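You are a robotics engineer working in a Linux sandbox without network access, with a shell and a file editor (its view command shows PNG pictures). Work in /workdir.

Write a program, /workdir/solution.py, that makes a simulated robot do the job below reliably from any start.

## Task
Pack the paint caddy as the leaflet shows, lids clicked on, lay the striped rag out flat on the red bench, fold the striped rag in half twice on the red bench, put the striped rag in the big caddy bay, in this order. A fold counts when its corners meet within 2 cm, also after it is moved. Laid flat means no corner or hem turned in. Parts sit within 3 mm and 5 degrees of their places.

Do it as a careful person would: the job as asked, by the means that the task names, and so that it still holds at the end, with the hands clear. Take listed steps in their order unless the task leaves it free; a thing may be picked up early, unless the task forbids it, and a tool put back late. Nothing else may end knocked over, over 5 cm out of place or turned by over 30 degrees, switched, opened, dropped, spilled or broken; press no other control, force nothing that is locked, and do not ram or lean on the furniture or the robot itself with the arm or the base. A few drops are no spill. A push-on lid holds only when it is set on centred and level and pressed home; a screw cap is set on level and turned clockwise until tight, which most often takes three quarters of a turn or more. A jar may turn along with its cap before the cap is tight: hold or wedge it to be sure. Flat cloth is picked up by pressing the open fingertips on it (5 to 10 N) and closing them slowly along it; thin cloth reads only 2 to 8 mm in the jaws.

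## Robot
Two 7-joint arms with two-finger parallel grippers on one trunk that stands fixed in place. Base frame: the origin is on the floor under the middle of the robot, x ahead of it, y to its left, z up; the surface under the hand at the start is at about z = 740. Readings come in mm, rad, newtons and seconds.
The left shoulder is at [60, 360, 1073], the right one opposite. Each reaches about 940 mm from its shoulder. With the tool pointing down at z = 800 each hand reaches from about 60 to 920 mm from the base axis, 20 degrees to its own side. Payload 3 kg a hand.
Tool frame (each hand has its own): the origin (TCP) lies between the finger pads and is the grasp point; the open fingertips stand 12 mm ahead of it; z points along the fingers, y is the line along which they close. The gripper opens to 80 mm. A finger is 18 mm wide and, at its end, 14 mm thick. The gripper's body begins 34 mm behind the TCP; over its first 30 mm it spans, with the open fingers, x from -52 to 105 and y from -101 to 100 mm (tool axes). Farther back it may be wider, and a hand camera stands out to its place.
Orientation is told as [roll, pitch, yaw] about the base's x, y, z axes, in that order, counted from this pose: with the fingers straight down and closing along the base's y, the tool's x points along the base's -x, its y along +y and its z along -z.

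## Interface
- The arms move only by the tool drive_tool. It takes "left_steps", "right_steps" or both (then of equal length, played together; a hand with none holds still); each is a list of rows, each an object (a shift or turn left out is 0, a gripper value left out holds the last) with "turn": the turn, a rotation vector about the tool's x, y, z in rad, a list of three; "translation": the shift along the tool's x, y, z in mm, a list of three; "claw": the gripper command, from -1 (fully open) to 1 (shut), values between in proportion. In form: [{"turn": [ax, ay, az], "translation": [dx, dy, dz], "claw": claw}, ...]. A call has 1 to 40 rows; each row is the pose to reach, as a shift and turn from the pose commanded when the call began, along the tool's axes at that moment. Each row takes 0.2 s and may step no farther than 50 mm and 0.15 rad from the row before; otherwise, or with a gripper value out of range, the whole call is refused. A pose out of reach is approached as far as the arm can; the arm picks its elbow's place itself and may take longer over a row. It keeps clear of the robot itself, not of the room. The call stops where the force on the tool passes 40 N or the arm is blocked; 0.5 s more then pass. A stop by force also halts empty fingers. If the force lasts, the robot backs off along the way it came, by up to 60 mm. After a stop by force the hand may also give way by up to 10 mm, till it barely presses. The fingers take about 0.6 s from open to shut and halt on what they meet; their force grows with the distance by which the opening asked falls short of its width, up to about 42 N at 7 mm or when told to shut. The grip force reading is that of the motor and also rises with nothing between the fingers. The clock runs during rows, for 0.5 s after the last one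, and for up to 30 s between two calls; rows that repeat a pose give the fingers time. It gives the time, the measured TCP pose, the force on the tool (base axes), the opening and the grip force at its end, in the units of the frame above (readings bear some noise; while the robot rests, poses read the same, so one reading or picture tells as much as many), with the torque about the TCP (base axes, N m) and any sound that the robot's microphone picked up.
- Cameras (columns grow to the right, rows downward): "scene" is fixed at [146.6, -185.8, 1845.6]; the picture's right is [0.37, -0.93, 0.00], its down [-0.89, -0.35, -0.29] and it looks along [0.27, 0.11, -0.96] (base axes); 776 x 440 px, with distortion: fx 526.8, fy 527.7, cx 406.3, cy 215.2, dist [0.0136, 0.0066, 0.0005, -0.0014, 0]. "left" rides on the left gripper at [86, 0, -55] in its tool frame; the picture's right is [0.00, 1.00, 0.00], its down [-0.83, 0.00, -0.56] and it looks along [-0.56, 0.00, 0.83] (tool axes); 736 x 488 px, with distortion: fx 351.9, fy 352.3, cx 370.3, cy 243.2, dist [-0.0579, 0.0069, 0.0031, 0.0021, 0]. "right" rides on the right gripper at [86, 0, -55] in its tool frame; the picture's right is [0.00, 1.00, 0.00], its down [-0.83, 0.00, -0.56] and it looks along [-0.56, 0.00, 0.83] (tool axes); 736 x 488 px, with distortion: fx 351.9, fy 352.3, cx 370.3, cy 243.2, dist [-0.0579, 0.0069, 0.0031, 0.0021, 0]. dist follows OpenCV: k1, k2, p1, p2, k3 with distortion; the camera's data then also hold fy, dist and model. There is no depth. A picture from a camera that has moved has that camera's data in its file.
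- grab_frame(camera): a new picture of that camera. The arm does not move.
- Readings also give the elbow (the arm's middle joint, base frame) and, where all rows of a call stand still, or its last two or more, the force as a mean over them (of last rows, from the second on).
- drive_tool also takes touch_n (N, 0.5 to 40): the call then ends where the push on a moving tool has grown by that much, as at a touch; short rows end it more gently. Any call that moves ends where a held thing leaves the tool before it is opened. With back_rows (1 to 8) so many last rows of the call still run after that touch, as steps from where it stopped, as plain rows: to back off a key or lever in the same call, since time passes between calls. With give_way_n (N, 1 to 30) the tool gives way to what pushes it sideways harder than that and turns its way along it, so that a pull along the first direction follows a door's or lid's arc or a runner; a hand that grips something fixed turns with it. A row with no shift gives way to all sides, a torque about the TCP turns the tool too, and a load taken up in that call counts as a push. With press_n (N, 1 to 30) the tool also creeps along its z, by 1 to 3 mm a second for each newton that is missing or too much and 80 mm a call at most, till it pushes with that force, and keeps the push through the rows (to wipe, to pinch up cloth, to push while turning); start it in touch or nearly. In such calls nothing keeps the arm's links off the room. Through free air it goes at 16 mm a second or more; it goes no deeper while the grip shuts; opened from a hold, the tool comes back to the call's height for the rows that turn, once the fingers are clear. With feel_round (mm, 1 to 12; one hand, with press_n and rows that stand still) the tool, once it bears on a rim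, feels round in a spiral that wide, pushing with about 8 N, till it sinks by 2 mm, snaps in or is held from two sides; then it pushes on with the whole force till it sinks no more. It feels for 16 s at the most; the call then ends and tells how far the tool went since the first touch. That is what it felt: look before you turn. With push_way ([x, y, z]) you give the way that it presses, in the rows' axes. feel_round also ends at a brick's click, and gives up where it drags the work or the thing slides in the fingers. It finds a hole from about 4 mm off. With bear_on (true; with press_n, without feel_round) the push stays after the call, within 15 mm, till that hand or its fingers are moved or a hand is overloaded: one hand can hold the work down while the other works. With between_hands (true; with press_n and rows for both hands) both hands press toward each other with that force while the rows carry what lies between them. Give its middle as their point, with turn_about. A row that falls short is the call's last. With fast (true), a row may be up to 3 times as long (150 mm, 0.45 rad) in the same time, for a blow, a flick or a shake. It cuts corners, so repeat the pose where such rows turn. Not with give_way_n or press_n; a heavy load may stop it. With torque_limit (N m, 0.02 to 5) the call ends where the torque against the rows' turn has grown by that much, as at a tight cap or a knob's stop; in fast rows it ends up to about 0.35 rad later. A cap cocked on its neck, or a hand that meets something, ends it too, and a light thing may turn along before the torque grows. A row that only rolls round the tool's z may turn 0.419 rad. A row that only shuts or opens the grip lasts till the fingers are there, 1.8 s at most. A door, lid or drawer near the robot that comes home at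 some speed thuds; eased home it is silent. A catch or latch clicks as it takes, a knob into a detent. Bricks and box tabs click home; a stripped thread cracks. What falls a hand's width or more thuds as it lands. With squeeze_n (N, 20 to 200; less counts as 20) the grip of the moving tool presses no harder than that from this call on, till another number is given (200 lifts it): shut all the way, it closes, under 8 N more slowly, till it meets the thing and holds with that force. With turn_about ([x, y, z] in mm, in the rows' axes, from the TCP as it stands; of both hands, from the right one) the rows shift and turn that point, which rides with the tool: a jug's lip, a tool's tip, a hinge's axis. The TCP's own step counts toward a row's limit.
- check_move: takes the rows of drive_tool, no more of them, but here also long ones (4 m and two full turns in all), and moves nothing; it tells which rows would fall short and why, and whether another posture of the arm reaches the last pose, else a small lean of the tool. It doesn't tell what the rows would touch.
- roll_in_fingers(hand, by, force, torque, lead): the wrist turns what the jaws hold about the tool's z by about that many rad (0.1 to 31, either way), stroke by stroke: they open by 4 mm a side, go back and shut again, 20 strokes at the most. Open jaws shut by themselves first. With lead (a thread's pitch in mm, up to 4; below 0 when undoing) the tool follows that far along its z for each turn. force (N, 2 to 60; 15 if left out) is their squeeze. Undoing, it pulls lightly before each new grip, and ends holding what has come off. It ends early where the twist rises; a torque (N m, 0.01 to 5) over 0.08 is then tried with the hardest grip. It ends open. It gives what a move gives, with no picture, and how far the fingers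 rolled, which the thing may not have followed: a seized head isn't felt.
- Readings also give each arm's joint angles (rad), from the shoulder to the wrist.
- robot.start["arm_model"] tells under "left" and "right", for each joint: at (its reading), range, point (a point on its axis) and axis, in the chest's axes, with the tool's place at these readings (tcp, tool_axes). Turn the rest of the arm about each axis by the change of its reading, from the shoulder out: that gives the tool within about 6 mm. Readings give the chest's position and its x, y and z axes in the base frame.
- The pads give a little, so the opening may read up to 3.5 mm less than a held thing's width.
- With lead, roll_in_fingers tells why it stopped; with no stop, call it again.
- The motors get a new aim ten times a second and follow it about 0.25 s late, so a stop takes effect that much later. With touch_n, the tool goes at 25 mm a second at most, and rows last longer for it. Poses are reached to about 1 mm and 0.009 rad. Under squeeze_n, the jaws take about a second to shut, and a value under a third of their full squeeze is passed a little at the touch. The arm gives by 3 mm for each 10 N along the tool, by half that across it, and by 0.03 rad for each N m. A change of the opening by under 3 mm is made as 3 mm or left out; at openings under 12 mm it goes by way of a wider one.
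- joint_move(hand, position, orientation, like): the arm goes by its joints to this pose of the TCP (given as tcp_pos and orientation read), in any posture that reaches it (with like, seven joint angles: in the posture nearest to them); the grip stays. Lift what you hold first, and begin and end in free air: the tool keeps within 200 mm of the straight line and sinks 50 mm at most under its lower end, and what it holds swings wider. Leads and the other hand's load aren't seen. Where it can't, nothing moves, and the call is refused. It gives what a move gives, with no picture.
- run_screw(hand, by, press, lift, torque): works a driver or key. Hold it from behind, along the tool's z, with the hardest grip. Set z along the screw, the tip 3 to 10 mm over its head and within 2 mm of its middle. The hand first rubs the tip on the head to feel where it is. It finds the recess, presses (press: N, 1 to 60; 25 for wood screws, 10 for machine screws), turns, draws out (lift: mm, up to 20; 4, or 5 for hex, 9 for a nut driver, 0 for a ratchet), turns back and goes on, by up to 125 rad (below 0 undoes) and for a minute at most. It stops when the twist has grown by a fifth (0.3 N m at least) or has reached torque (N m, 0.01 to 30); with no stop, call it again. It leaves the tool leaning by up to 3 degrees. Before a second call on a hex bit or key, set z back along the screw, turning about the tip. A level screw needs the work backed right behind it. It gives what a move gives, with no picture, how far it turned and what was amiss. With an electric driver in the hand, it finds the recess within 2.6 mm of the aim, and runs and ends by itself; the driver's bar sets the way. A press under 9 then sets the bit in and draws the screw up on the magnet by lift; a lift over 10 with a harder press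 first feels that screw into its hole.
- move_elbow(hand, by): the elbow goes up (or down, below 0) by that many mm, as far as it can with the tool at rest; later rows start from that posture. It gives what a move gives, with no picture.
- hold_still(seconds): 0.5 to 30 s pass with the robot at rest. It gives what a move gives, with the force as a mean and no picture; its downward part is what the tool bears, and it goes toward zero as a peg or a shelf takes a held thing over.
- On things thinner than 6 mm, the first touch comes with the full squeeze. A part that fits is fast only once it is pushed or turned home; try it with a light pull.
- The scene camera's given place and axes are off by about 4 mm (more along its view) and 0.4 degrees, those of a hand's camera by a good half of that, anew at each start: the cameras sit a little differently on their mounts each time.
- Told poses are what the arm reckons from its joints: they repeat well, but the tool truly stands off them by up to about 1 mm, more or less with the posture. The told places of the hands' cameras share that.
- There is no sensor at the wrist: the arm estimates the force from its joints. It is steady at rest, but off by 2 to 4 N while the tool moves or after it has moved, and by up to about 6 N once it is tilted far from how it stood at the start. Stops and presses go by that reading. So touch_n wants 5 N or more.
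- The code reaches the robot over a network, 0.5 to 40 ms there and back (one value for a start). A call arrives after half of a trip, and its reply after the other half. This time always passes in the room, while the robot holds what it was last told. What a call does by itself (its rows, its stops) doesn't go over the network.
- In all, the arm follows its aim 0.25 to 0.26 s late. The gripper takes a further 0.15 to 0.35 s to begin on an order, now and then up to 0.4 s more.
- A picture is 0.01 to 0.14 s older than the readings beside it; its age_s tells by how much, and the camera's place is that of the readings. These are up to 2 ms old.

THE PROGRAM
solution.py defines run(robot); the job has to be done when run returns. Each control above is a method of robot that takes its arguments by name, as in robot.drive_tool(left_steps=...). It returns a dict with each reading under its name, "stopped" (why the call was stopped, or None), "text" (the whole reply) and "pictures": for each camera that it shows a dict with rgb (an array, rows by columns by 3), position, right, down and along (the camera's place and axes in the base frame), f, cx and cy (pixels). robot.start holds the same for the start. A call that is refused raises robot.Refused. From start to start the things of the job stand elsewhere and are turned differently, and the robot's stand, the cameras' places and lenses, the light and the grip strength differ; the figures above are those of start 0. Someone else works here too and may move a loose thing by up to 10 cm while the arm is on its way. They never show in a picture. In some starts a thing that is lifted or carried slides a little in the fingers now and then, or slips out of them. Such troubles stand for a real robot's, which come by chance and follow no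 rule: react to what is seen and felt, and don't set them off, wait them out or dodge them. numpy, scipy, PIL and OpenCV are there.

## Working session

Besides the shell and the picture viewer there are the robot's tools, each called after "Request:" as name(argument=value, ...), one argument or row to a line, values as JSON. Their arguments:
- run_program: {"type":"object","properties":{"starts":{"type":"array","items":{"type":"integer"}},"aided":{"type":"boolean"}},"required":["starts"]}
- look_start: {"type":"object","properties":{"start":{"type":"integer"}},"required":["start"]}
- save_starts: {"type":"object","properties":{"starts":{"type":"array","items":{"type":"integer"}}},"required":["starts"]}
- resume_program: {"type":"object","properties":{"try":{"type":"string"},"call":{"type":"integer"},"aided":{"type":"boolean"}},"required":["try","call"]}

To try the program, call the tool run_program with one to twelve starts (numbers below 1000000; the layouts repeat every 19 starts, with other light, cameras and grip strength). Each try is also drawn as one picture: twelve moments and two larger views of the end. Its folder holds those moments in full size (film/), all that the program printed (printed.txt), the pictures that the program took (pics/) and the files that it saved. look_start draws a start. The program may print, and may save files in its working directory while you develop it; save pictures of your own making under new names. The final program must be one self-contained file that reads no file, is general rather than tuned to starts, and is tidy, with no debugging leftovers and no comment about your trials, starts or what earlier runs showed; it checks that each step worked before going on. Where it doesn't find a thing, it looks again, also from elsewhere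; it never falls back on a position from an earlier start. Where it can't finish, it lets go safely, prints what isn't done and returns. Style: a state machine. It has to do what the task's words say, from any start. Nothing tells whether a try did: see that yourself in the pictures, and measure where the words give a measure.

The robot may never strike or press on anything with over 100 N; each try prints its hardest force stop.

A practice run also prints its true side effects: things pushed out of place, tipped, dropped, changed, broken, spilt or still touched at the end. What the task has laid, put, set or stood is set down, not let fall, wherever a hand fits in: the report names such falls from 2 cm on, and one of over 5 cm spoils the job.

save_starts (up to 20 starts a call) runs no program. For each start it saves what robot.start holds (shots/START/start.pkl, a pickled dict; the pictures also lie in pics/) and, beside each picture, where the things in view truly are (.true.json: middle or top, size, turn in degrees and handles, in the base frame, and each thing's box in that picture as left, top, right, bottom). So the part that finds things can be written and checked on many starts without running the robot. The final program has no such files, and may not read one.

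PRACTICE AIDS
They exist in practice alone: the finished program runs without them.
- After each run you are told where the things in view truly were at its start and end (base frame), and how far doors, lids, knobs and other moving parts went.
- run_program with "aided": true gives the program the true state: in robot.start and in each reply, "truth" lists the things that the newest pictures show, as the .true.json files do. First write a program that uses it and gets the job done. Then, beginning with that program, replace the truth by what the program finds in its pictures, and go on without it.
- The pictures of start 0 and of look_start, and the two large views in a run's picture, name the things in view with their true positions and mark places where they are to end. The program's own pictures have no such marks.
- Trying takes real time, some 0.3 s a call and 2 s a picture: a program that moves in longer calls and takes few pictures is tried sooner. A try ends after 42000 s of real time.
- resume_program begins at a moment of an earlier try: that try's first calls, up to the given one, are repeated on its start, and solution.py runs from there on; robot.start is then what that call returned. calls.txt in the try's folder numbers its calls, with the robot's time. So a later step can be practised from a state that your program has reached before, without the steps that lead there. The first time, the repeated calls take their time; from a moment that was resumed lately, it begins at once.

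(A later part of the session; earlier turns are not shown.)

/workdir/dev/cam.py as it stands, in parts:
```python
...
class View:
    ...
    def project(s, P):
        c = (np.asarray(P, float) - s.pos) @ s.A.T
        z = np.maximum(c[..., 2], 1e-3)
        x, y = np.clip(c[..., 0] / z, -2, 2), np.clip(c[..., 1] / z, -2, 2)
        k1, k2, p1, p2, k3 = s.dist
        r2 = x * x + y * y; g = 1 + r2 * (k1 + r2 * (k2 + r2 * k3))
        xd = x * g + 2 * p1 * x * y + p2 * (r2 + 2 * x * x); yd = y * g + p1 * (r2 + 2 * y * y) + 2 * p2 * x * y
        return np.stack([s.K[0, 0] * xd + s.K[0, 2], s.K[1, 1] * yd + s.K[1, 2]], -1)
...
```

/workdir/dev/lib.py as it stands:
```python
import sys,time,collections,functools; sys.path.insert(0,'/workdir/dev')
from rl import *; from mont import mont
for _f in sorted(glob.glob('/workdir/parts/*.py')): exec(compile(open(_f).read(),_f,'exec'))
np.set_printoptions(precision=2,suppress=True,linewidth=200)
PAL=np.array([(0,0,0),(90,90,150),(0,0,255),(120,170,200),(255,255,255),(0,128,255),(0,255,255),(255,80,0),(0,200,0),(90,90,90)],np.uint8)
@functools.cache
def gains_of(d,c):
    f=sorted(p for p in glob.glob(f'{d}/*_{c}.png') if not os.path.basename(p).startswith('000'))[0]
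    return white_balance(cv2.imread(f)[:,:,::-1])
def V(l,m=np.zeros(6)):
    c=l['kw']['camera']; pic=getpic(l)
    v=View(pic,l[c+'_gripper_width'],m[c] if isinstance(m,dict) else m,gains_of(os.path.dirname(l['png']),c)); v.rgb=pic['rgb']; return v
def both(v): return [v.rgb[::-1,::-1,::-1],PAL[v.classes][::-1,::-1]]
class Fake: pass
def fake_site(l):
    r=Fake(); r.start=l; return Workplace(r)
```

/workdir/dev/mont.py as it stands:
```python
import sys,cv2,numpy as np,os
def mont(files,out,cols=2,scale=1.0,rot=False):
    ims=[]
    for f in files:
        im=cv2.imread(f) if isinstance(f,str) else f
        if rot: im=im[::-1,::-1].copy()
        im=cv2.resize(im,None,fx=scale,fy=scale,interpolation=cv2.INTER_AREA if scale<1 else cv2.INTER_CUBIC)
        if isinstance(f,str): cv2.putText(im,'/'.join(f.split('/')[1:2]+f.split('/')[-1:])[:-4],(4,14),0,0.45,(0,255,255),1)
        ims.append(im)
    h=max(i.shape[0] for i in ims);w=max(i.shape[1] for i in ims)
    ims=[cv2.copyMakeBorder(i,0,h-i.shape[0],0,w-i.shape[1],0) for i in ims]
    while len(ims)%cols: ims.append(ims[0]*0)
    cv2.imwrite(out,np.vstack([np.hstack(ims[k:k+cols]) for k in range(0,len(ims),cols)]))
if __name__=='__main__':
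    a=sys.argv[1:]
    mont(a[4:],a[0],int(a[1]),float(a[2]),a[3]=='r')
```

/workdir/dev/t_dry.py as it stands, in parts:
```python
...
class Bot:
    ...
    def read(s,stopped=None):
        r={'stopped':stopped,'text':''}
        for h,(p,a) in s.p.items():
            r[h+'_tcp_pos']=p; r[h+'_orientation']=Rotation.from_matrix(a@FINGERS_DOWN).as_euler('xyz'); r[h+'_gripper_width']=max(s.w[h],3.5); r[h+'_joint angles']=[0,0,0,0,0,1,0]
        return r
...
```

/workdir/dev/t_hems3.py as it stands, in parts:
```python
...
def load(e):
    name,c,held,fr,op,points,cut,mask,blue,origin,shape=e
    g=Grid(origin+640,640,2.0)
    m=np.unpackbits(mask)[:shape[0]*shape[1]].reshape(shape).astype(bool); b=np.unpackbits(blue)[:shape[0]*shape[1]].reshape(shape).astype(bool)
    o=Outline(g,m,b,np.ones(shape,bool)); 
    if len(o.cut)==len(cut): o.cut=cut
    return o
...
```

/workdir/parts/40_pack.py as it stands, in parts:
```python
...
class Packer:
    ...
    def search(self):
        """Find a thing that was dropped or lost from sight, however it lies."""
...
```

```bash
cd /workdir && sed -n '/^class Thing/,/^def paint_spots/p' parts/20_sight.py | head -230
```

```text
class Thing:
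    """A pot, lid or brush: its middle, and its axes as columns (z is up when it stands)."""

    def __init__(self, kind, paint, middle, axes=np.eye(3)):
        self.kind, self.paint = kind, paint
        self.middle, self.axes = np.array(middle, float), axes

    @property
    def name(self):
        return self.kind, self.paint

    @property
    def tilt(self):
        return math.acos(np.clip(self.axes[2, 2], -1, 1))

    def moved(self, shift, turn=np.zeros(3)):
        return Thing(self.kind, self.paint, self.middle + shift, turned(turn) @ self.axes)

    def carried(self, place, axes):
        """The thing, given in a tool's frame, in the base frame."""
        return Thing(self.kind, self.paint, place + axes @ self.middle, axes @ self.axes)

    def held(self, place, axes):
        """The thing in the frame of a tool at this pose."""
        return self.carried(-axes.T @ place, axes.T)

    def _pierce(self, eye, rays, radius):
        """Heights along the axis at which rays enter and leave a tube, and which of them meet it."""
        eye, rays = (eye - self.middle) @ self.axes, rays @ self.axes
        a = rays[:, 0] ** 2 + rays[:, 1] ** 2 + 1e-9
        b = rays[:, :2] @ eye[:2]
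        room = b * b - a * (eye[:2] @ eye[:2] - radius ** 2)
        root = np.sqrt(np.maximum(room, 0))
        return eye[2] + rays[:, 2] * (-b - root) / a, eye[2] + rays[:, 2] * (-b + root) / a, room > 0

    def covers(self, eye, rays, grown=0.0):
        radius, height = SIZES[self.kind]
        enter, leave, met = self._pierce(eye, rays, radius + grown)
        half = height / 2 + grown
        return met & (np.minimum(enter, leave) < half) & (np.maximum(enter, leave) > -half)

    def render(self, eye, rays):
        """What each ray should show: a painted side, a glossy top, plain white, or the ring just around."""
        radius, height = SIZES[self.kind]
        parts = np.where(self.covers(eye, rays, 3.0), RING, BLANK)
        body = self.covers(eye, rays)
        enter = self._pierce(eye, rays, radius)[0]
        parts[body] = PAINTED
        if self.kind == "lid":
            parts[body & (abs(enter) > height / 2)] = GLOSSY
            return parts
        parts[body & (enter > POT_BAND[1])] = PLAIN
        parts[body & (enter < POT_BAND[0])] = BLANK
        enter, leave, met = self._pierce(eye, rays, radius - 2.5)
        mouth = met & (enter > height / 2) & (leave < height / 2)
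        parts[mouth] = np.where(leave[mouth] < height / 2 - 7, GLOSSY, BLANK)
        return parts

    def contours(self, eye):
        """Points of its edges as seen from this place, and the edges' directions, in its own frame."""
        radius, height = SIZES[self.kind]
        eye = (eye - self.middle) @ self.axes
        facing, span = bearing(eye), math.acos(min(radius / norm(eye[:2]), 1.0))
        far, near = np.arange(span, 2 * math.pi - span, 0.1), np.arange(0.15 - span, span - 0.15, 0.1)
        if self.kind == "pot":
            arcs = [(radius, height / 2, far), (radius - 2, height / 2, near)]
            arcs += [(radius, z, near) for z in POT_BAND]
        else:
            arcs = [(radius - 0.5, height / 2, far), (radius, -height / 2, near)]
        rows = [(*(r * heading(facing + a)), z, *heading(facing + a + math.pi / 2), 0)
                for r, z, angles in arcs for a in angles]
        rows += [(*(radius * heading(facing + a)), z, 0, 0, 1) for a in (-span, span) if span > 0.5
                 for z in np.arange(max(2 - height / 2, POT_BAND[0]), height / 2 - 1, 2.5)]
        return np.array(rows)[:, :3], np.array(rows)[:, 3:]

    def snapped(self, view, freedoms, above=-np.inf):
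        """The pose that these (shift, turn) freedoms give on a picture's edges, and the share that agree."""
        freedoms = np.array(freedoms)

        def posed(amounts):
            return self.moved(*np.split(amounts @ freedoms, 2))

        def errors(amounts):
            thing = posed(amounts)
            gaps = ((thing.middle + local @ thing.axes.T - seen) * normals).sum(axis=1)
            return np.concatenate([gaps[found], 0.3 * amounts])

        amounts = np.zeros(len(freedoms))
        for reach, loss in ((4.5, "soft_l1"), (3.0, "cauchy"), (2.0, "cauchy")):
            thing = posed(amounts)
            local, tangents = thing.contours(view.place)
            points = thing.middle + local @ thing.axes.T
            normals = np.cross(tangents @ thing.axes.T, points - view.place)
            normals /= np.linalg.norm(normals, axis=1)[:, None]
            seen, found = view.edges_near(points, normals, reach)
            shown = (view.classes_at(points) != HIDDEN) & (points[:, 2] > above)
            found &= shown
            amounts = least_squares(errors, amounts, loss=loss, f_scale=0.4).x
        agreeing = np.sum(abs(errors(amounts)[:found.sum()]) < 0.8)
        return posed(amounts), agreeing / max(shown.sum(), 20)

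    def outline(self):
        """Points over its top and rims, to keep clear of."""
        if self.kind == "brush":
            local = [(x, y, BRUSH_THICK / 2) for x, y in along_brush(-104, 104, 18, 0)]
        else:
            radius, height = SIZES[self.kind]
            local = [(*(r * heading(a)), z) for a in np.arange(20) * math.pi / 10
                     for r, z in ((radius, height / 2), (radius / 2, height / 2), (radius, 0), (radius, -height / 2))]
        return self.middle + np.array(local) @ self.axes.T


class Likeness:
    """Compares a pot or lid at trial poses with the pixels around a place in some pictures."""

    def __init__(self, views, thing, reach, grain):
        self.paint = PAINTS[thing.paint]
        self.table = np.stack([np.zeros(HIDDEN + 1), votes([self.paint]), votes([self.paint]), votes([WHITE]),
                               -0.5 * votes([self.paint], 0.0)])
        self.table[GLOSSY, GLARED[self.paint]] = -0.1
        self.table[PLAIN, TINTED[self.paint]] = 0.5
        self.table[PAINTED, WOOD] = 0.0 if self.paint == YELLOW else -1.0
        self.samples = []
        for view in views:
            sight = unit(thing.middle - view.place)
            across = unit(np.cross(sight, view.axes[1]))
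            offsets = Grid((0, 0), reach, grain).xy.reshape(-1, 2)
            offsets = offsets[np.linalg.norm(offsets, axis=1) <= reach]
            points = thing.middle + offsets @ np.array([across, np.cross(sight, across)])
            self.samples.append((view.place, points - view.place, view.classes_at(points)))

    def score(self, thing):
        return sum(self.table[thing.render(eye, rays), seen].sum() for eye, rays, seen in self.samples)

    def fit(self, thing, steps, rounds):
        """The best pose that steps of (shift, turn) lead to, and its score."""
        change, score = climb(lambda c: self.score(thing.moved(c[:3], c[3:])), np.zeros(6), steps, rounds)
        return thing.moved(change[:3], change[3:]), score

    def quality(self, thing):
        """From 0 to 1: how surely the pictures show this thing at this pose."""
        parts = np.concatenate([thing.render(eye, rays) for eye, rays, _ in self.samples])
        seen = np.concatenate([seen for _, _, seen in self.samples])
        around = np.concatenate([thing.covers(eye, rays, 9.0) & ~thing.covers(eye, rays, 4.0)
                                 for eye, rays, _ in self.samples])

        def share(where, wanted):
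            shown = seen[where & (seen != HIDDEN)]
            return float(np.isin(shown, wanted).mean()) if len(shown) > 0.45 * where.sum() else 0.0

        coloured = (parts == PAINTED) | (parts == GLOSSY)
        sure = share(coloured, self.paint)
        glared = share(parts == GLOSSY, GLARED[self.paint]) * np.sum(parts == GLOSSY) / max(coloured.sum(), 1)
        quality = sure + min(0.6 * glared, 4 * sure) - max(share(around, self.paint) - 0.25, 0.0)
        rim = share(parts == PLAIN, [WHITE] + TINTED[self.paint])
        return min(quality, 0.4 + rim) if thing.kind == "pot" else quality


def shifts(step, *directions):
    return [np.concatenate([step * np.asarray(d, float), np.zeros(3)]) for d in directions]


def turns(step, *directions):
    return [np.concatenate([np.zeros(3), step * np.asarray(d, float)]) for d in directions]


LEVEL = np.eye(3)[:2]


def paint_spots(view, paint, z, middle, reach):
```

```bash
cd /workdir && R=runs/065_start264/pics; python3 dev/mont.py view/a.png 4 0.5 r $(for n in 097 099 101 122 124 126 129 131 133 136 139 142 149 152 156 161 165 168 173 181; do echo $R/${n}_right.png; done) && echo ok
```

```text
ok
```

View /workdir/view/a.png

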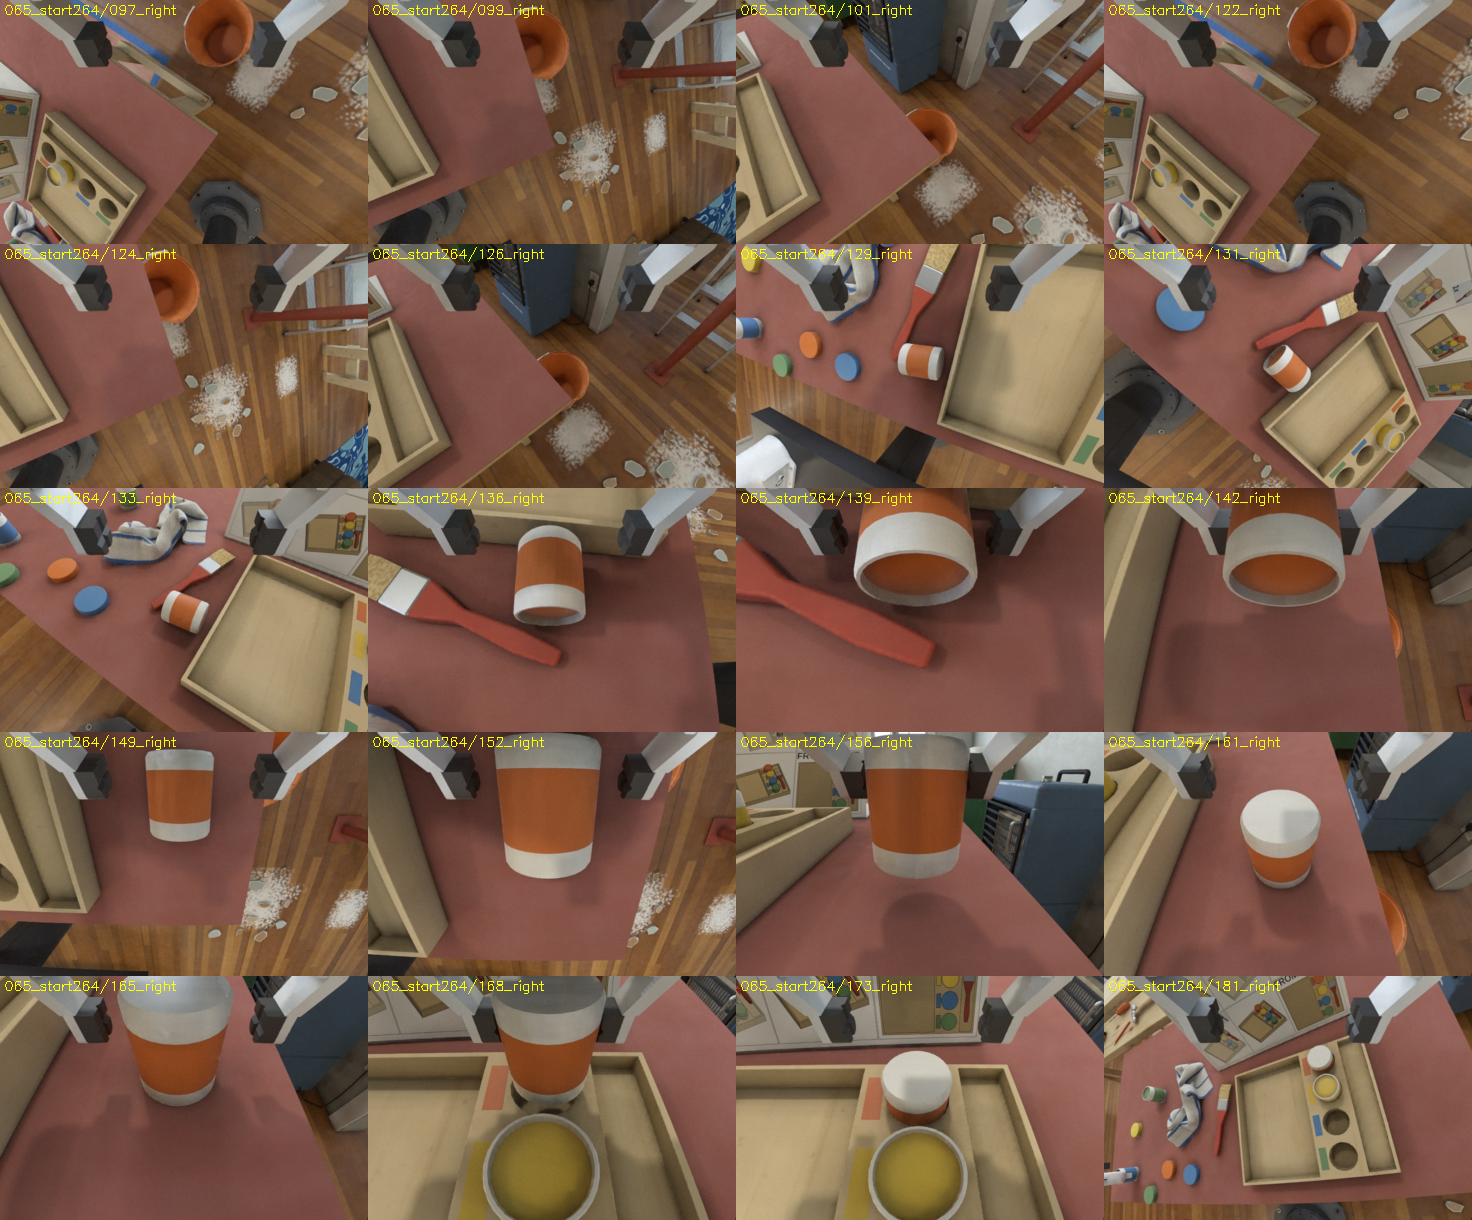

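```bash
cd /workdir && cat dev/mksite.py | head -60; for s in 256 257 258 259 260 261 262 263 265 266 267; do echo $s $(ls runs/065_start$s/pics | grep png | sort -n | tail -1); done | tr '\n' ';'; cat runs/065_start257/pics/$(ls runs/065_start257/pics | grep json | sort -n | tail -1) | head -c 700
```

```text
from lib import *
def mksite(d):
    f=d+'/site.pkl'
    S=states(d)
    site=fake_site(S[0][1]); site.packed=set(PARTS)
    if not os.path.exists(f):
        R=[l for s,l in S if s==S[0][0]]
        site.find_furniture([V(l) for l in R[:-6]])
        cal=lambda ls,c:max((calibrate([V(l) for l in ls],c,dp) for dp in (-8,0,8)),key=lambda r:r[2])
        fit={h:cal([l for l in R[-6:] if l['kw']['camera']==h],site.caddy) for h in HANDS}
        t=tr(next(l for s,l in S if s.startswith('READ_RAG')),'paint caddy'); c=np.array([*t.get('centre',t.get('top'))[:2],fit['right'][1][2]])
        pickle.dump(dict(bench=site.bench,leaflet=site.leaflet,caddy=c,mounts={h:fit[h][0] for h in HANDS}),open(f,'wb'))
    site.__dict__.update(pickle.load(open(f,'rb')))
    return site,S
def outline_of(site,l):
    site.arms.reading=l; c=l['kw']['camera']; v=V(l,site.mounts)
    return rag_on_bench(site,[Folder(site).blanked(c,v)]),v
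def code(d):
    s,_=mksite(d); a=lambda v:f'np.array({np.round(v,5).tolist()})'
    return f"""
def dev_site(robot):
    robot.start = robot.hold_still(seconds=0.5); site = Workplace(robot); site.packed = set(PARTS)
    site.bench, site.caddy, site.leaflet = {a(s.bench)}, {a(s.caddy)}, {a(s.leaflet)}
    site.mounts = dict(right={a(s.mounts['right'])}, left={a(s.mounts['left'])})
    site.gains = dict(right={a(gains_of(d+'/pics','right'))}, left={a(gains_of(d+'/pics','left'))})
    return site
"""
if __name__=='__main__':
    if len(sys.argv)==2: open('/workdir/dev/site.py.txt','w').write(code(sys.argv[1]))
    else:
        for d in sys.argv[1:]: mksite(d)
256 410_right.png;257 1075_right.png;258 473_right.png;259 431_right.png;260 858_right.png;261 885_right.png;262 3139_right.png;263 2079_right.png;265 3780_right.png;266 1248_right.png;267 584_right.png;{"position": [483.4, -228.8, 1072.0], "right": [-0.0025, 1.0, -0.0041], "down": [0.9952, 0.003, 0.0975], "along": [0.0976, -0.0039, -0.9952], "f": 351.9, "cx": 370.3, "cy": 243.2, "fy": 352.3, "dist": [-0.0579, 0.0069, 0.0031, 0.0021, 0], "model": "radial", "age_s": 0.129}
```

```bash
cd /workdir && sed -n '/^class View/,/^class Grid/p' parts/20_sight.py | head -120; sed -n 1,40p parts/20_sight.py
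```

```text
class View:
    """A picture of a hand's camera with its geometry, each pixel classed by its colour."""

    def __init__(self, picture, opening, mount, gains):
        self.smooth = cv2.GaussianBlur((np.asarray(picture["rgb"]) * gains / 255).astype(np.float32), (0, 0), 0.8)
        u, _, vt = np.linalg.svd(np.array([picture[k] for k in ("right", "down", "along")], float))
        self.told = np.array(picture["position"], float), u @ vt
        self.lens = np.array([[picture["f"], 0, picture["cx"]],
                              [0, picture.get("fy", picture["f"]), picture["cy"]], [0, 0, 1.0]])
        self.distortion = np.array(picture.get("dist", np.zeros(5)), float)
        self.remount(mount)
        self.classes = self._classify()
        self._hide_fingers(opening)

    def remount(self, mount):
        """Correct the told pose by a shift and a turn of the camera on its mount."""
        place, axes = self.told
        self.place = place + mount[:3] @ axes
        self.axes = turned(mount[3:]) @ axes

    def _classify(self):
        hue, saturation, value = cv2.split(cv2.cvtColor(self.smooth, cv2.COLOR_RGB2HSV))
        hue = (hue + 60) % 360 - 60
        reddish = (hue > -25) & (hue < 15) & (saturation > 0.2)
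        bench_hue, bench_saturation = 9.0, 0.43
        if reddish.mean() > 0.08:
            bench_hue, bench_saturation = np.median(hue[reddish]), np.median(saturation[reddish])
        warm = np.clip(bench_hue + 5.5, 12.5, 17.0)
        classes = np.full(hue.shape, UNKNOWN, np.uint8)
        classes[(hue > -25) & (hue <= warm + 3)] = BENCH
        classes[(hue > -25) & (hue <= warm) & (saturation > min(bench_saturation + 0.1, 0.56))] = RED
        classes[(hue > 26) & (hue < 62)] = WOOD
        classes[(hue > warm) & (hue < 29) & (saturation > 0.4)] = ORANGE
        classes[(hue > 38) & (hue < 68) & (saturation > np.clip(0.47 - 0.012 * (hue - 42), 0.33, 1))] = YELLOW
        classes[saturation < 0.2] = WHITE
        classes[(hue >= 68) & (hue < 170) & (saturation > 0.13)] = GREEN
        classes[(hue > 190) & (hue < 245) & (saturation > 0.2)] = BLUE
        classes[value < 0.09] = UNKNOWN
        return classes

    def _hide_fingers(self, opening):
        pad = [(-2, 14), (16, 14), (16, -10), (-2, -10)]
        shank = [(3, -8), (16, 14), (29, -34), (29, -45), (8, -45)]
        for side in (-1, 1):
            for outline in (pad, shank):
                points = np.array([(x, side * (opening / 2 + y), z) for y, z in outline for x in (-12, 12)])
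                pixels = self._pixels((points - CAMERA_PLACE) @ CAMERA_AXES.T)
                hull = cv2.convexHull(pixels.round().astype(np.int32))
                cv2.fillConvexPoly(self.classes, hull, HIDDEN)
                cv2.polylines(self.classes, [hull], True, HIDDEN, 10)

    def hide(self, points):
        """Leave out of account the part of the picture that these points span."""
        cv2.fillConvexPoly(self.classes, cv2.convexHull(self.project(points).round().astype(np.int32)), HIDDEN)

    def _pixels(self, local):
        depth = np.maximum(local[..., 2], np.linalg.norm(local[..., :2], axis=-1) / 3 + 1e-6)
        x, y = local[..., 0] / depth, local[..., 1] / depth
        k1, k2, p1, p2, k3 = self.distortion
        r2 = x * x + y * y
        gain = 1 + r2 * (k1 + r2 * (k2 + r2 * k3))
        bent = np.stack([x * gain + 2 * p1 * x * y + p2 * (r2 + 2 * x * x),
                         y * gain + 2 * p2 * x * y + p1 * (r2 + 2 * y * y)], -1)
        return bent * np.diag(self.lens)[:2] + self.lens[:2, 2]

    def project(self, points):
        return self._pixels((np.asarray(points, float) - self.place) @ self.axes.T)

    def rays(self, pixels):
        pixels = np.asarray(pixels, float).reshape(-1, 1, 2)
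        flat = cv2.undistortPoints(pixels, self.lens, self.distortion).reshape(-1, 2)
        return np.column_stack([flat, np.ones(len(flat))]) @ self.axes

    def onto(self, pixels, z):
        """Where the rays of these pixels pass the height z."""
        rays = self.rays(pixels)
        return self.place + rays * ((z - self.place[2]) / rays[:, 2])[:, None]

    def classes_at(self, points):
        column, row = np.moveaxis(self.project(points).round().astype(int), -1, 0)
        rows, columns = self.classes.shape
        inside = (column >= 0) & (column < columns) & (row >= 0) & (row < rows)
        found = self.classes[row.clip(0, rows - 1), column.clip(0, columns - 1)]
        return np.where(inside, found, HIDDEN).astype(np.uint8)

    def colours_at(self, points):
        """Colours at a two-dimensional array of points."""
        return cv2.remap(self.smooth, self.project(points).astype(np.float32), None, cv2.INTER_LINEAR)

    def edges_near(self, points, normals, reach):
        """The sharpest change of colour along the normal of each point, and whether there is one."""
        offsets = np.linspace(-reach, reach, 25)
        lines = points[:, None] + normals[:, None] * offsets[:, None]
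        colours = np.log(self.colours_at(lines) + 0.03)
        slope = np.linalg.norm(ndimage.gaussian_filter1d(colours, 1.2, axis=1, order=1, mode="nearest"), axis=2)
        peak = slope.argmax(axis=1).clip(1, len(offsets) - 2)
        before, top, after = (slope[np.arange(len(points)), peak + k] for k in (-1, 0, 1))
        found = (self.classes_at(lines) != HIDDEN).all(axis=1) & (peak > 2) & (peak < len(offsets) - 3)
        found &= top / (offsets[1] - offsets[0]) > 0.05
        fine = peak + 0.5 * (after - before) / np.maximum(2 * top - before - after, 1e-6)
        return points + normals * np.interp(fine, np.arange(len(offsets)), offsets)[:, None], found


class Grid:


# ---------------------------------------------------------------- pictures

BENCH_Z = 740.0
UNKNOWN, BENCH, RED, WOOD, WHITE, ORANGE, YELLOW, BLUE, GREEN, HIDDEN = range(10)
PAINTS = {"green": GREEN, "blue": BLUE, "yellow": YELLOW, "orange": ORANGE}
BENCH_COLOUR = np.array([1.575, 1.0, 0.91])
CAMERA_PLACE = np.array([86.0, 0.0, -55.0])
CAMERA_AXES = np.array([[0, 1, 0], [-0.8266, 0, -0.5628], [-0.5628, 0, 0.8266]])


def votes(good, bad=-1.0):
    """Score for each class of pixel: 1 for the good ones, 0 where nothing can be seen."""
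    table = np.full(HIDDEN + 1, bad, np.float32)
    table[list(good)] = 1.0
    table[HIDDEN] = 0.0
    return table


def white_balance(rgb):
    """Gains that take a camera's colour cast out, from a picture that shows mostly the bench."""
    colours = cv2.blur(np.asarray(rgb, np.float32) / 255, (5, 5))
    hue, saturation, _ = cv2.split(cv2.cvtColor(colours, cv2.COLOR_RGB2HSV))
    reddish = ((hue > 335) | (hue < 18)) & (saturation > 0.25)
    if reddish.mean() < 0.1:
        return np.ones(3)
    gains = BENCH_COLOUR / np.median(colours[reddish], axis=0)
    return np.clip(gains / gains[1], 0.8, 1.25)


class View:
    """A picture of a hand's camera with its geometry, each pixel classed by its colour."""

    def __init__(self, picture, opening, mount, gains):
        self.smooth = cv2.GaussianBlur((np.asarray(picture["rgb"]) * gains / 255).astype(np.float32), (0, 0), 0.8)
        u, _, vt = np.linalg.svd(np.array([picture[k] for k in ("right", "down", "along")], float))
        self.told = np.array(picture["position"], float), u @ vt
        self.lens = np.array([[picture["f"], 0, picture["cx"]],
                              [0, picture.get("fy", picture["f"]), picture["cy"]], [0, 0, 1.0]])
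```

```bash
cd /workdir && cat > dev/v_end.py <<'EOF'
import sys, json, glob, cv2, numpy as np, io, contextlib
sys.path.insert(0, '/workdir/dev')
from mont import mont
with contextlib.redirect_stdout(io.StringIO()): from s_end import C
ns = {}; exec(open('/workdir/dev/solution_065.py.txt').read(), ns)
ims = []
for s, c in C.items():
    f = sorted(glob.glob(f'/workdir/runs/065_start{s}/pics/*_right.png'), key=lambda p: int(p.split('/')[-1].split('_')[0]))[-1]
    pic = json.load(open(f[:-4] + '.json')); im = cv2.imread(f); pic['rgb'] = im[..., ::-1]
    v = ns['View'](pic, 80, np.zeros(6), np.ones(3)); px = v.project(np.array(c, float)); m = px.mean(axis=0).round().astype(int)
    crop = cv2.resize(im[m[1] - 45:m[1] + 30, m[0] - 45:m[0] + 30], None, fx=5, fy=5, interpolation=cv2.INTER_CUBIC)
    for p, q in zip(px, c):
        u = tuple(((p - m + 45.5) * 5).round().astype(int)); cv2.circle(crop, u, 2, (0, 0, 255), -1); cv2.putText(crop, str(q[2] - 746), u, 0, 0.4, (0, 0, 200), 1)
    cv2.putText(crop, str(s), (4, 14), 0, 0.5, (0, 255, 255), 1); ims.append(crop)
mont(ims, '/workdir/view/a.png', 4)
EOF
python3 dev/v_end.py && echo ok
```

```text
ok
```

View /workdir/view/a.png

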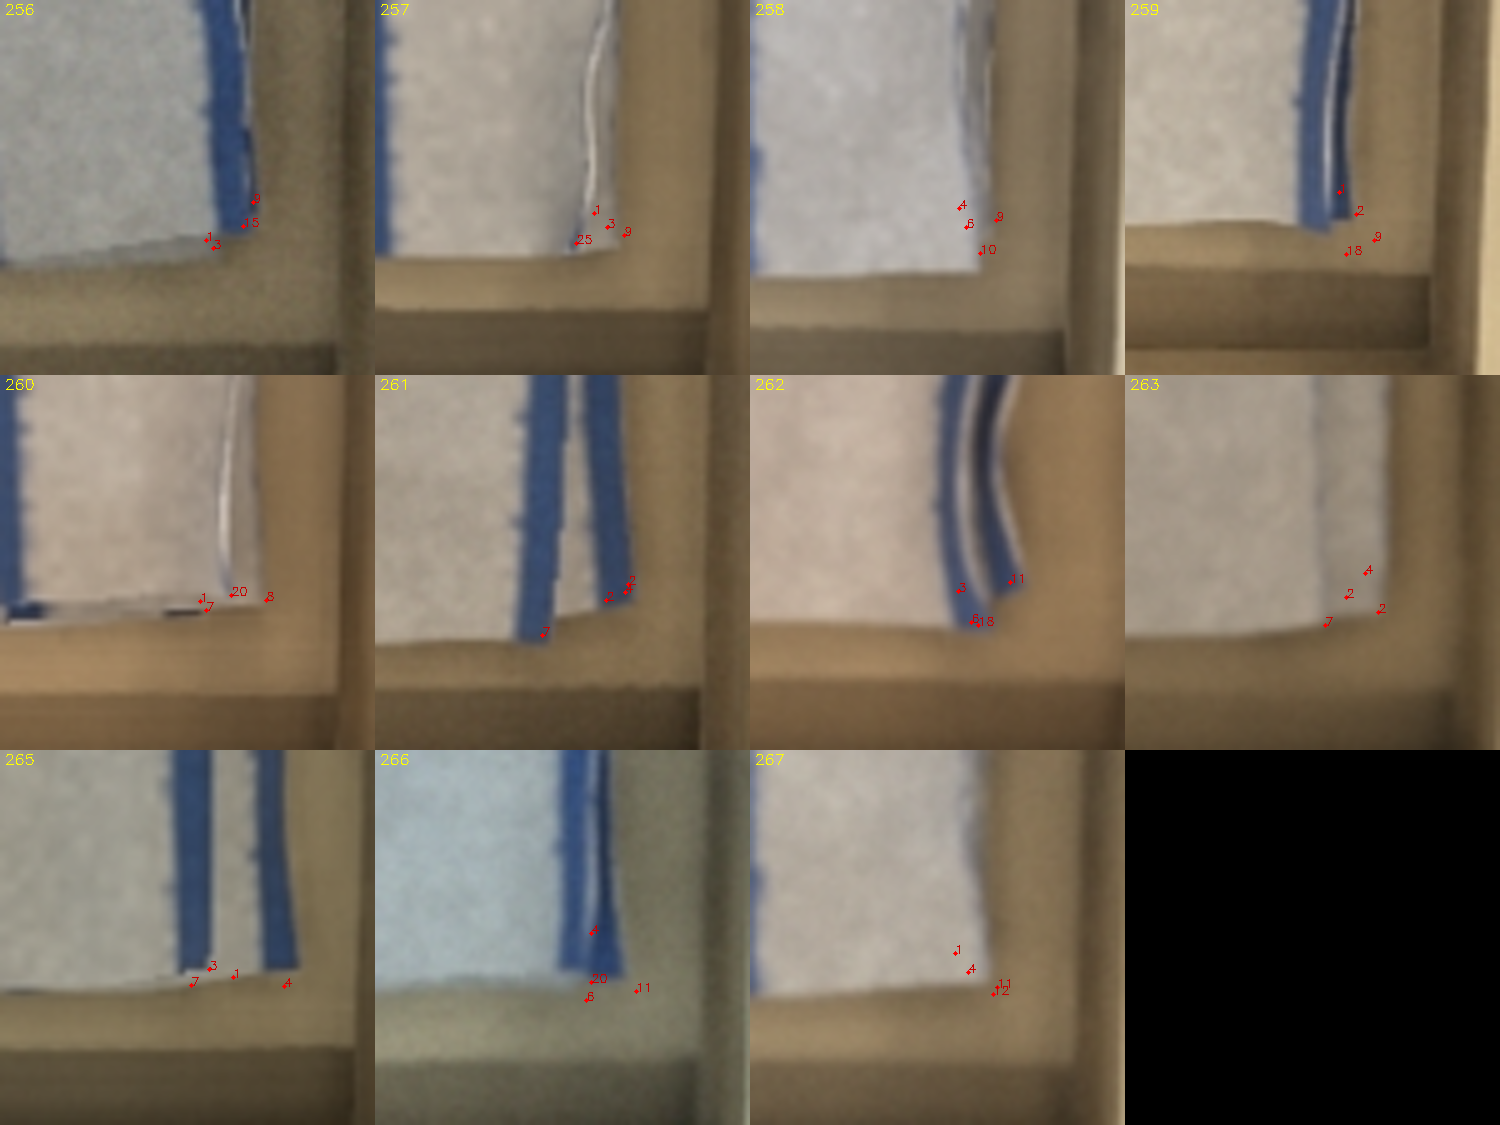

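```bash
cd /workdir && cat > dev/s_unc.py <<'EOF'
import glob, re, ast, numpy as np
rows = []
for d in sorted(glob.glob('/workdir/data/0[456]*_start*')):
    L = [l for l in open(d + '/printed.txt') if l.startswith(('RAG ', '== '))]
    for i, l in enumerate(L):
        if l.startswith('RAG curled'):
            get = lambda l: np.array(ast.literal_eval(re.search(r'\[\[.*?\]\]', l).group()))
            a = get(l); nxt = next((m for m in L[i + 1:i + 3] if m.startswith('RAG uncurled')), None)
            if not nxt: continue
            b = get(nxt); k = a[:, 2].argmax()
            if np.ptp(a[:, :2], axis=0).max() > 35: continue
            later = []
            for m in L[i + 2:]:
                if m.startswith(('== HANG', '== SPREAD')): break
                if m.startswith(('RAG staged', 'RAG laid', 'RAG bay')): later.append(m.split()[1][:2] + str(get(m)[k, 2]))
            o = np.argsort(-a[:, 2])
            rows.append((a[k, 2], f"{d[-12:]} top {a[k].tolist()} -> {b[k].tolist()}  2nd {a[o[1]].tolist()} -> {b[o[1]].tolist()} {' '.join(later)}"))
for _, r in sorted(rows): print(r)
EOF
python3 dev/s_unc.py; ls dev/e8*.py dev/e9*.py dev/e10*.py 2>/dev/null; ls runs | grep -v 065 | sed 's/_.*//' | sort -u | tr '\n' ' '; ls runs | grep "^06[04]"
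```

```text
059_start178 top [10, 108, 5] -> [15, 106, 5]  2nd [26, 110, 4] -> [28, 111, 4] st5 st5 la12 ba12
062_start224 top [10, 113, 5] -> [10, 112, 3]  2nd [24, 105, 5] -> [26, 107, 4] 
042_start157 top [7, 97, 6] -> [8, 98, 6]  2nd [3, 104, 3] -> [8, 103, 4] st6 st7 st7 la13 ba13
062_start222 top [10, 104, 6] -> [15, 105, 6]  2nd [0, 105, 5] -> [3, 106, 7] st6 st6 la13 ba13
059_start178 top [10, 103, 7] -> [12, 103, 7]  2nd [0, 108, 6] -> [1, 108, 6] st7 st7 la47 ba13
059_start187 top [8, 110, 7] -> [6, 109, 5]  2nd [1, 108, 3] -> [2, 108, 2] st5 st5 la10 ba10
062_start211 top [6, 109, 7] -> [9, 110, 6]  2nd [1, 108, 5] -> [5, 109, 5] st6 st7 la62
041_start140 top [4, 111, 8] -> [6, 112, 6]  2nd [22, 113, 5] -> [23, 114, 4] st6 st5 la13 ba13
041_start150 top [4, 105, 8] -> [7, 105, 8]  2nd [-1, 104, 5] -> [0, 103, 5] st8 st8 la14 ba14
059_start180 top [9, 110, 8] -> [11, 111, 8]  2nd [-2, 110, 5] -> [1, 110, 2] st8 st8 la13 ba13
062_start211 top [5, 107, 8] -> [11, 107, 5]  2nd [0, 106, 6] -> [1, 107, 3] st5 st5 la62
063_start236 top [12, 107, 8] -> [14, 108, 7]  2nd [4, 107, 4] -> [7, 108, 4] 
041_start135 top [10, 102, 9] -> [11, 103, 8]  2nd [6, 101, 3] -> [7, 100, 3] st8 st8 la17 ba17
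041_start139 top [14, 109, 9] -> [19, 110, 5]  2nd [12, 102, 3] -> [14, 103, 2] st5 st5 la17 ba17
059_start183 top [13, 96, 9] -> [16, 96, 8]  2nd [1, 104, 8] -> [3, 105, 6] st8 st8 la62 ba17
059_start189 top [0, 103, 9] -> [1, 104, 7]  2nd [-5, 98, 5] -> [-4, 98, 6] st7 st7 la13 ba13
062_start213 top [1, 107, 9] -> [3, 109, 10]  2nd [16, 106, 6] -> [15, 109, 8] st10 st11 la40
062_start219 top [3, 105, 9] -> [1, 106, 6]  2nd [12, 104, 9] -> [15, 106, 5] 
062_start220 top [16, 106, 9] -> [21, 107, 8]  2nd [4, 105, 2] -> [6, 105, 2] 
041_start139 top [20, 112, 10] -> [20, 112, 7]  2nd [6, 98, 6] -> [6, 98, 5] st7 st8 la13 ba13
041_start140 top [14, 111, 10] -> [17, 109, 1]  2nd [14, 103, 4] -> [15, 102, 5] st1 st2 la13 ba13
041_start151 top [-2, 94, 10] -> [1, 94, 8]  2nd [18, 98, 7] -> [22, 98, 5] st8 st10 la23 ba24
041_start151 top [13, 110, 10] -> [14, 111, 4]  2nd [5, 91, 7] -> [4, 91, 6] st4 st4 la7 ba7
059_start189 top [11, 104, 10] -> [12, 103, 8]  2nd [-2, 104, 7] -> [-1, 104, 5] st8 st8 la62 ba15
062_start213 top [0, 101, 10] -> [3, 101, 9]  2nd [20, 118, 8] -> [23, 119, 6] 
062_start216 top [20, 102, 10] -> [22, 103, 11]  2nd [3, 92, 7] -> [2, 92, 5] 
062_start219 top [21, 97, 10] -> [22, 100, 9]  2nd [3, 102, 6] -> [5, 102, 5] 
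042_start158 top [4, 105, 11] -> [4, 106, 6]  2nd [21, 103, 7] -> [21, 105, 6] st6 st6 la14 ba14
059_start185 top [18, 107, 11] -> [19, 110, 9]  2nd [16, 87, 5] -> [19, 91, 5] st9 st8 la67 ba18
062_start225 top [6, 103, 11] -> [6, 104, 8]  2nd [11, 104, 8] -> [15, 107, 4] st8 st8 la16 ba15
042_start155 top [10, 102, 12] -> [6, 103, 10]  2nd [32, 107, 7] -> [31, 107, 8] st10 st10 la23 ba23
041_start141 top [11, 110, 13] -> [15, 111, 5]  2nd [0, 101, 8] -> [1, 102, 7] st5 st5 st5 la11 ba11
042_start157 top [9, 99, 13] -> [9, 99, 13]  2nd [0, 103, 4] -> [2, 105, 5] st13 st14 st14 st14 st14 st14 st14 st14 st14 st14 st14 st14 st14 st14 st14 st14 st14 st14 st14 st14 st14 st14 st14 st14 st14 st14 st14 st14 st14 st14 st14 st14 la20 ba20
042_start168 top [2, 101, 13] -> [0, 101, 9]  2nd [10, 101, 9] -> [10, 104, 9] st9 st9 la15 ba15
042_start169 top [9, 104, 13] -> [9, 105, 13]  2nd [1, 112, 8] -> [7, 112, 6] st13 st15 la23 ba23
059_start173 top [12, 102, 13] -> [11, 103, 12]  2nd [0, 107, 2] -> [0, 108, 3] st12 st13 la19 ba19
041_start148 top [10, 108, 14] -> [13, 105, 11]  2nd [7, 107, 8] -> [7, 108, 6] st11 st12 la18 ba18
042_start156 top [8, 103, 14] -> [11, 104, 10]  2nd [12, 111, 2] -> [14, 111, 2] st10 st12 la18 ba18
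059_start172 top [15, 109, 14] -> [16, 109, 5]  2nd [4, 106, 9] -> [4, 106, 8] st5 st6 la20 ba12
041_start137 top [6, 104, 15] -> [10, 106, 6]  2nd [-3, 105, 3] -> [0, 105, 3] st6 st6 la15 ba15
041_start145 top [9, 111, 15] -> [11, 111, 12]  2nd [3, 107, 14] -> [3, 106, 13] st12 st12 la21 ba21
042_start169 top [10, 103, 15] -> [11, 104, 13]  2nd [17, 114, 2] -> [17, 113, 1] st13 st13 la20 ba20
059_start172 top [7, 105, 15] -> [5, 105, 11]  2nd [14, 108, 12] -> [16, 110, 4] st11 st11 la37 ba19
062_start216 top [19, 104, 15] -> [21, 105, 15]  2nd [4, 107, 8] -> [6, 107, 6] st15 st15 la20
041_start143 top [10, 110, 16] -> [14, 112, 12]  2nd [4, 115, 12] -> [5, 114, 10] st12 st13 la22 ba22
041_start146 top [3, 100, 16] -> [2, 99, 14]  2nd [31, 105, 13] -> [28, 107, 11] st14 st16 la24 ba24
041_start148 top [6, 111, 16] -> [8, 113, 13]  2nd [-7, 92, 10] -> [-5, 92, 9] st13 st16 st15 la26 ba26
062_start213 top [7, 108, 16] -> [6, 109, 13]  2nd [11, 106, 15] -> [16, 107, 8] st13 st13 la64 ba25
042_start165 top [9, 98, 17] -> [12, 99, 16]  2nd [3, 102, 9] -> [7, 102, 7] st16 st16 la23 ba23
059_start171 top [5, 102, 17] -> [10, 103, 13]  2nd [2, 106, 14] -> [3, 106, 14] st13 st13 la25 ba26
059_start176 top [10, 105, 17] -> [9, 104, 12]  2nd [2, 108, 2] -> [2, 108, 2] st12 st12 la21 ba21
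059_start178 top [16, 102, 17] -> [15, 103, 16]  2nd [1, 109, 6] -> [0, 110, 4] st16 st16 la64 ba23
059_start182 top [19, 110, 17] -> [24, 111, 17]  2nd [0, 101, 12] -> [4, 101, 11] st17 st17 la67
062_start214 top [3, 103, 17] -> [5, 103, 14]  2nd [19, 102, 9] -> [25, 101, 9] st14 st14 la24
062_start225 top [9, 103, 17] -> [11, 105, 13]  2nd [1, 101, 7] -> [3, 102, 4] st13 st13 la22 ba22
041_start135 top [14, 107, 18] -> [14, 106, 6]  2nd [1, 101, 12] -> [1, 101, 10] st6 st6 la16 ba16
042_start168 top [15, 97, 18] -> [15, 98, 13]  2nd [4, 104, 7] -> [5, 106, 7] st13 st13 la20 ba20
059_start171 top [27, 100, 18] -> [29, 105, 17]  2nd [1, 103, 13] -> [-1, 104, 10] st17 st17 la23 ba23
059_start182 top [12, 108, 18] -> [16, 110, 7]  2nd [6, 107, 17] -> [7, 106, 15] st7 st8 la19 ba18
059_start183 top [28, 101, 18] -> [26, 104, 17]  2nd [3, 100, 10] -> [2, 100, 8] st17 st17 la66 ba24
062_start222 top [8, 101, 18] -> [8, 102, 14]  2nd [13, 108, 1] -> [15, 108, 1] st14 st15 la27 ba27
041_start133 top [13, 98, 19] -> [8, 101, 14]  2nd [24, 116, 12] -> [24, 116, 2] st14 st14 st17 st17 la22 ba22
042_start153 top [12, 96, 19] -> [8, 101, 5]  2nd [10, 96, 16] -> [8, 94, 15] st5 st5 la20 ba20
042_start162 top [14, 100, 19] -> [14, 100, 15]  2nd [1, 102, 6] -> [3, 105, 5] st15 st16 la24 ba24
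042_start168 top [8, 98, 20] -> [11, 97, 17]  2nd [2, 105, 9] -> [6, 105, 4] st17 st18 st18 la26 ba26
059_start171 top [10, 92, 22] -> [10, 91, 16]  2nd [3, 109, 12] -> [5, 110, 10] st16 st17 la24 ba24
041_start148 top [16, 102, 23] -> [21, 102, 18]  2nd [0, 99, 5] -> [0, 98, 6] st18 st18 la25 ba26
042_start155 top [17, 106, 23] -> [18, 106, 23]  2nd [5, 114, 6] -> [3, 112, 6] st23 st23 la32 ba32
041_start146 top [32, 97, 25] -> [27, 103, 19]  2nd [8, 103, 13] -> [5, 106, 11] st19 st19 la24 ba24
062_start214 top [32, 106, 33] -> [21, 109, 11]  2nd [3, 86, 22] -> [4, 87, 20] 
dev/e10.py
dev/e8.py
dev/e9.py
002 003 004 005 006 007 008 009 010 011 012 013 014 015 016 017 018 019 020 021 022 023 024 025 026 027 028 029 030 031 032 033 034 035 036 037 038 039 040 041 042 043 044 045 046 047 048 049 050 051 052 053 054 055 056 057 058 059 060 061 062 063 064 060_start173
064_start229
```

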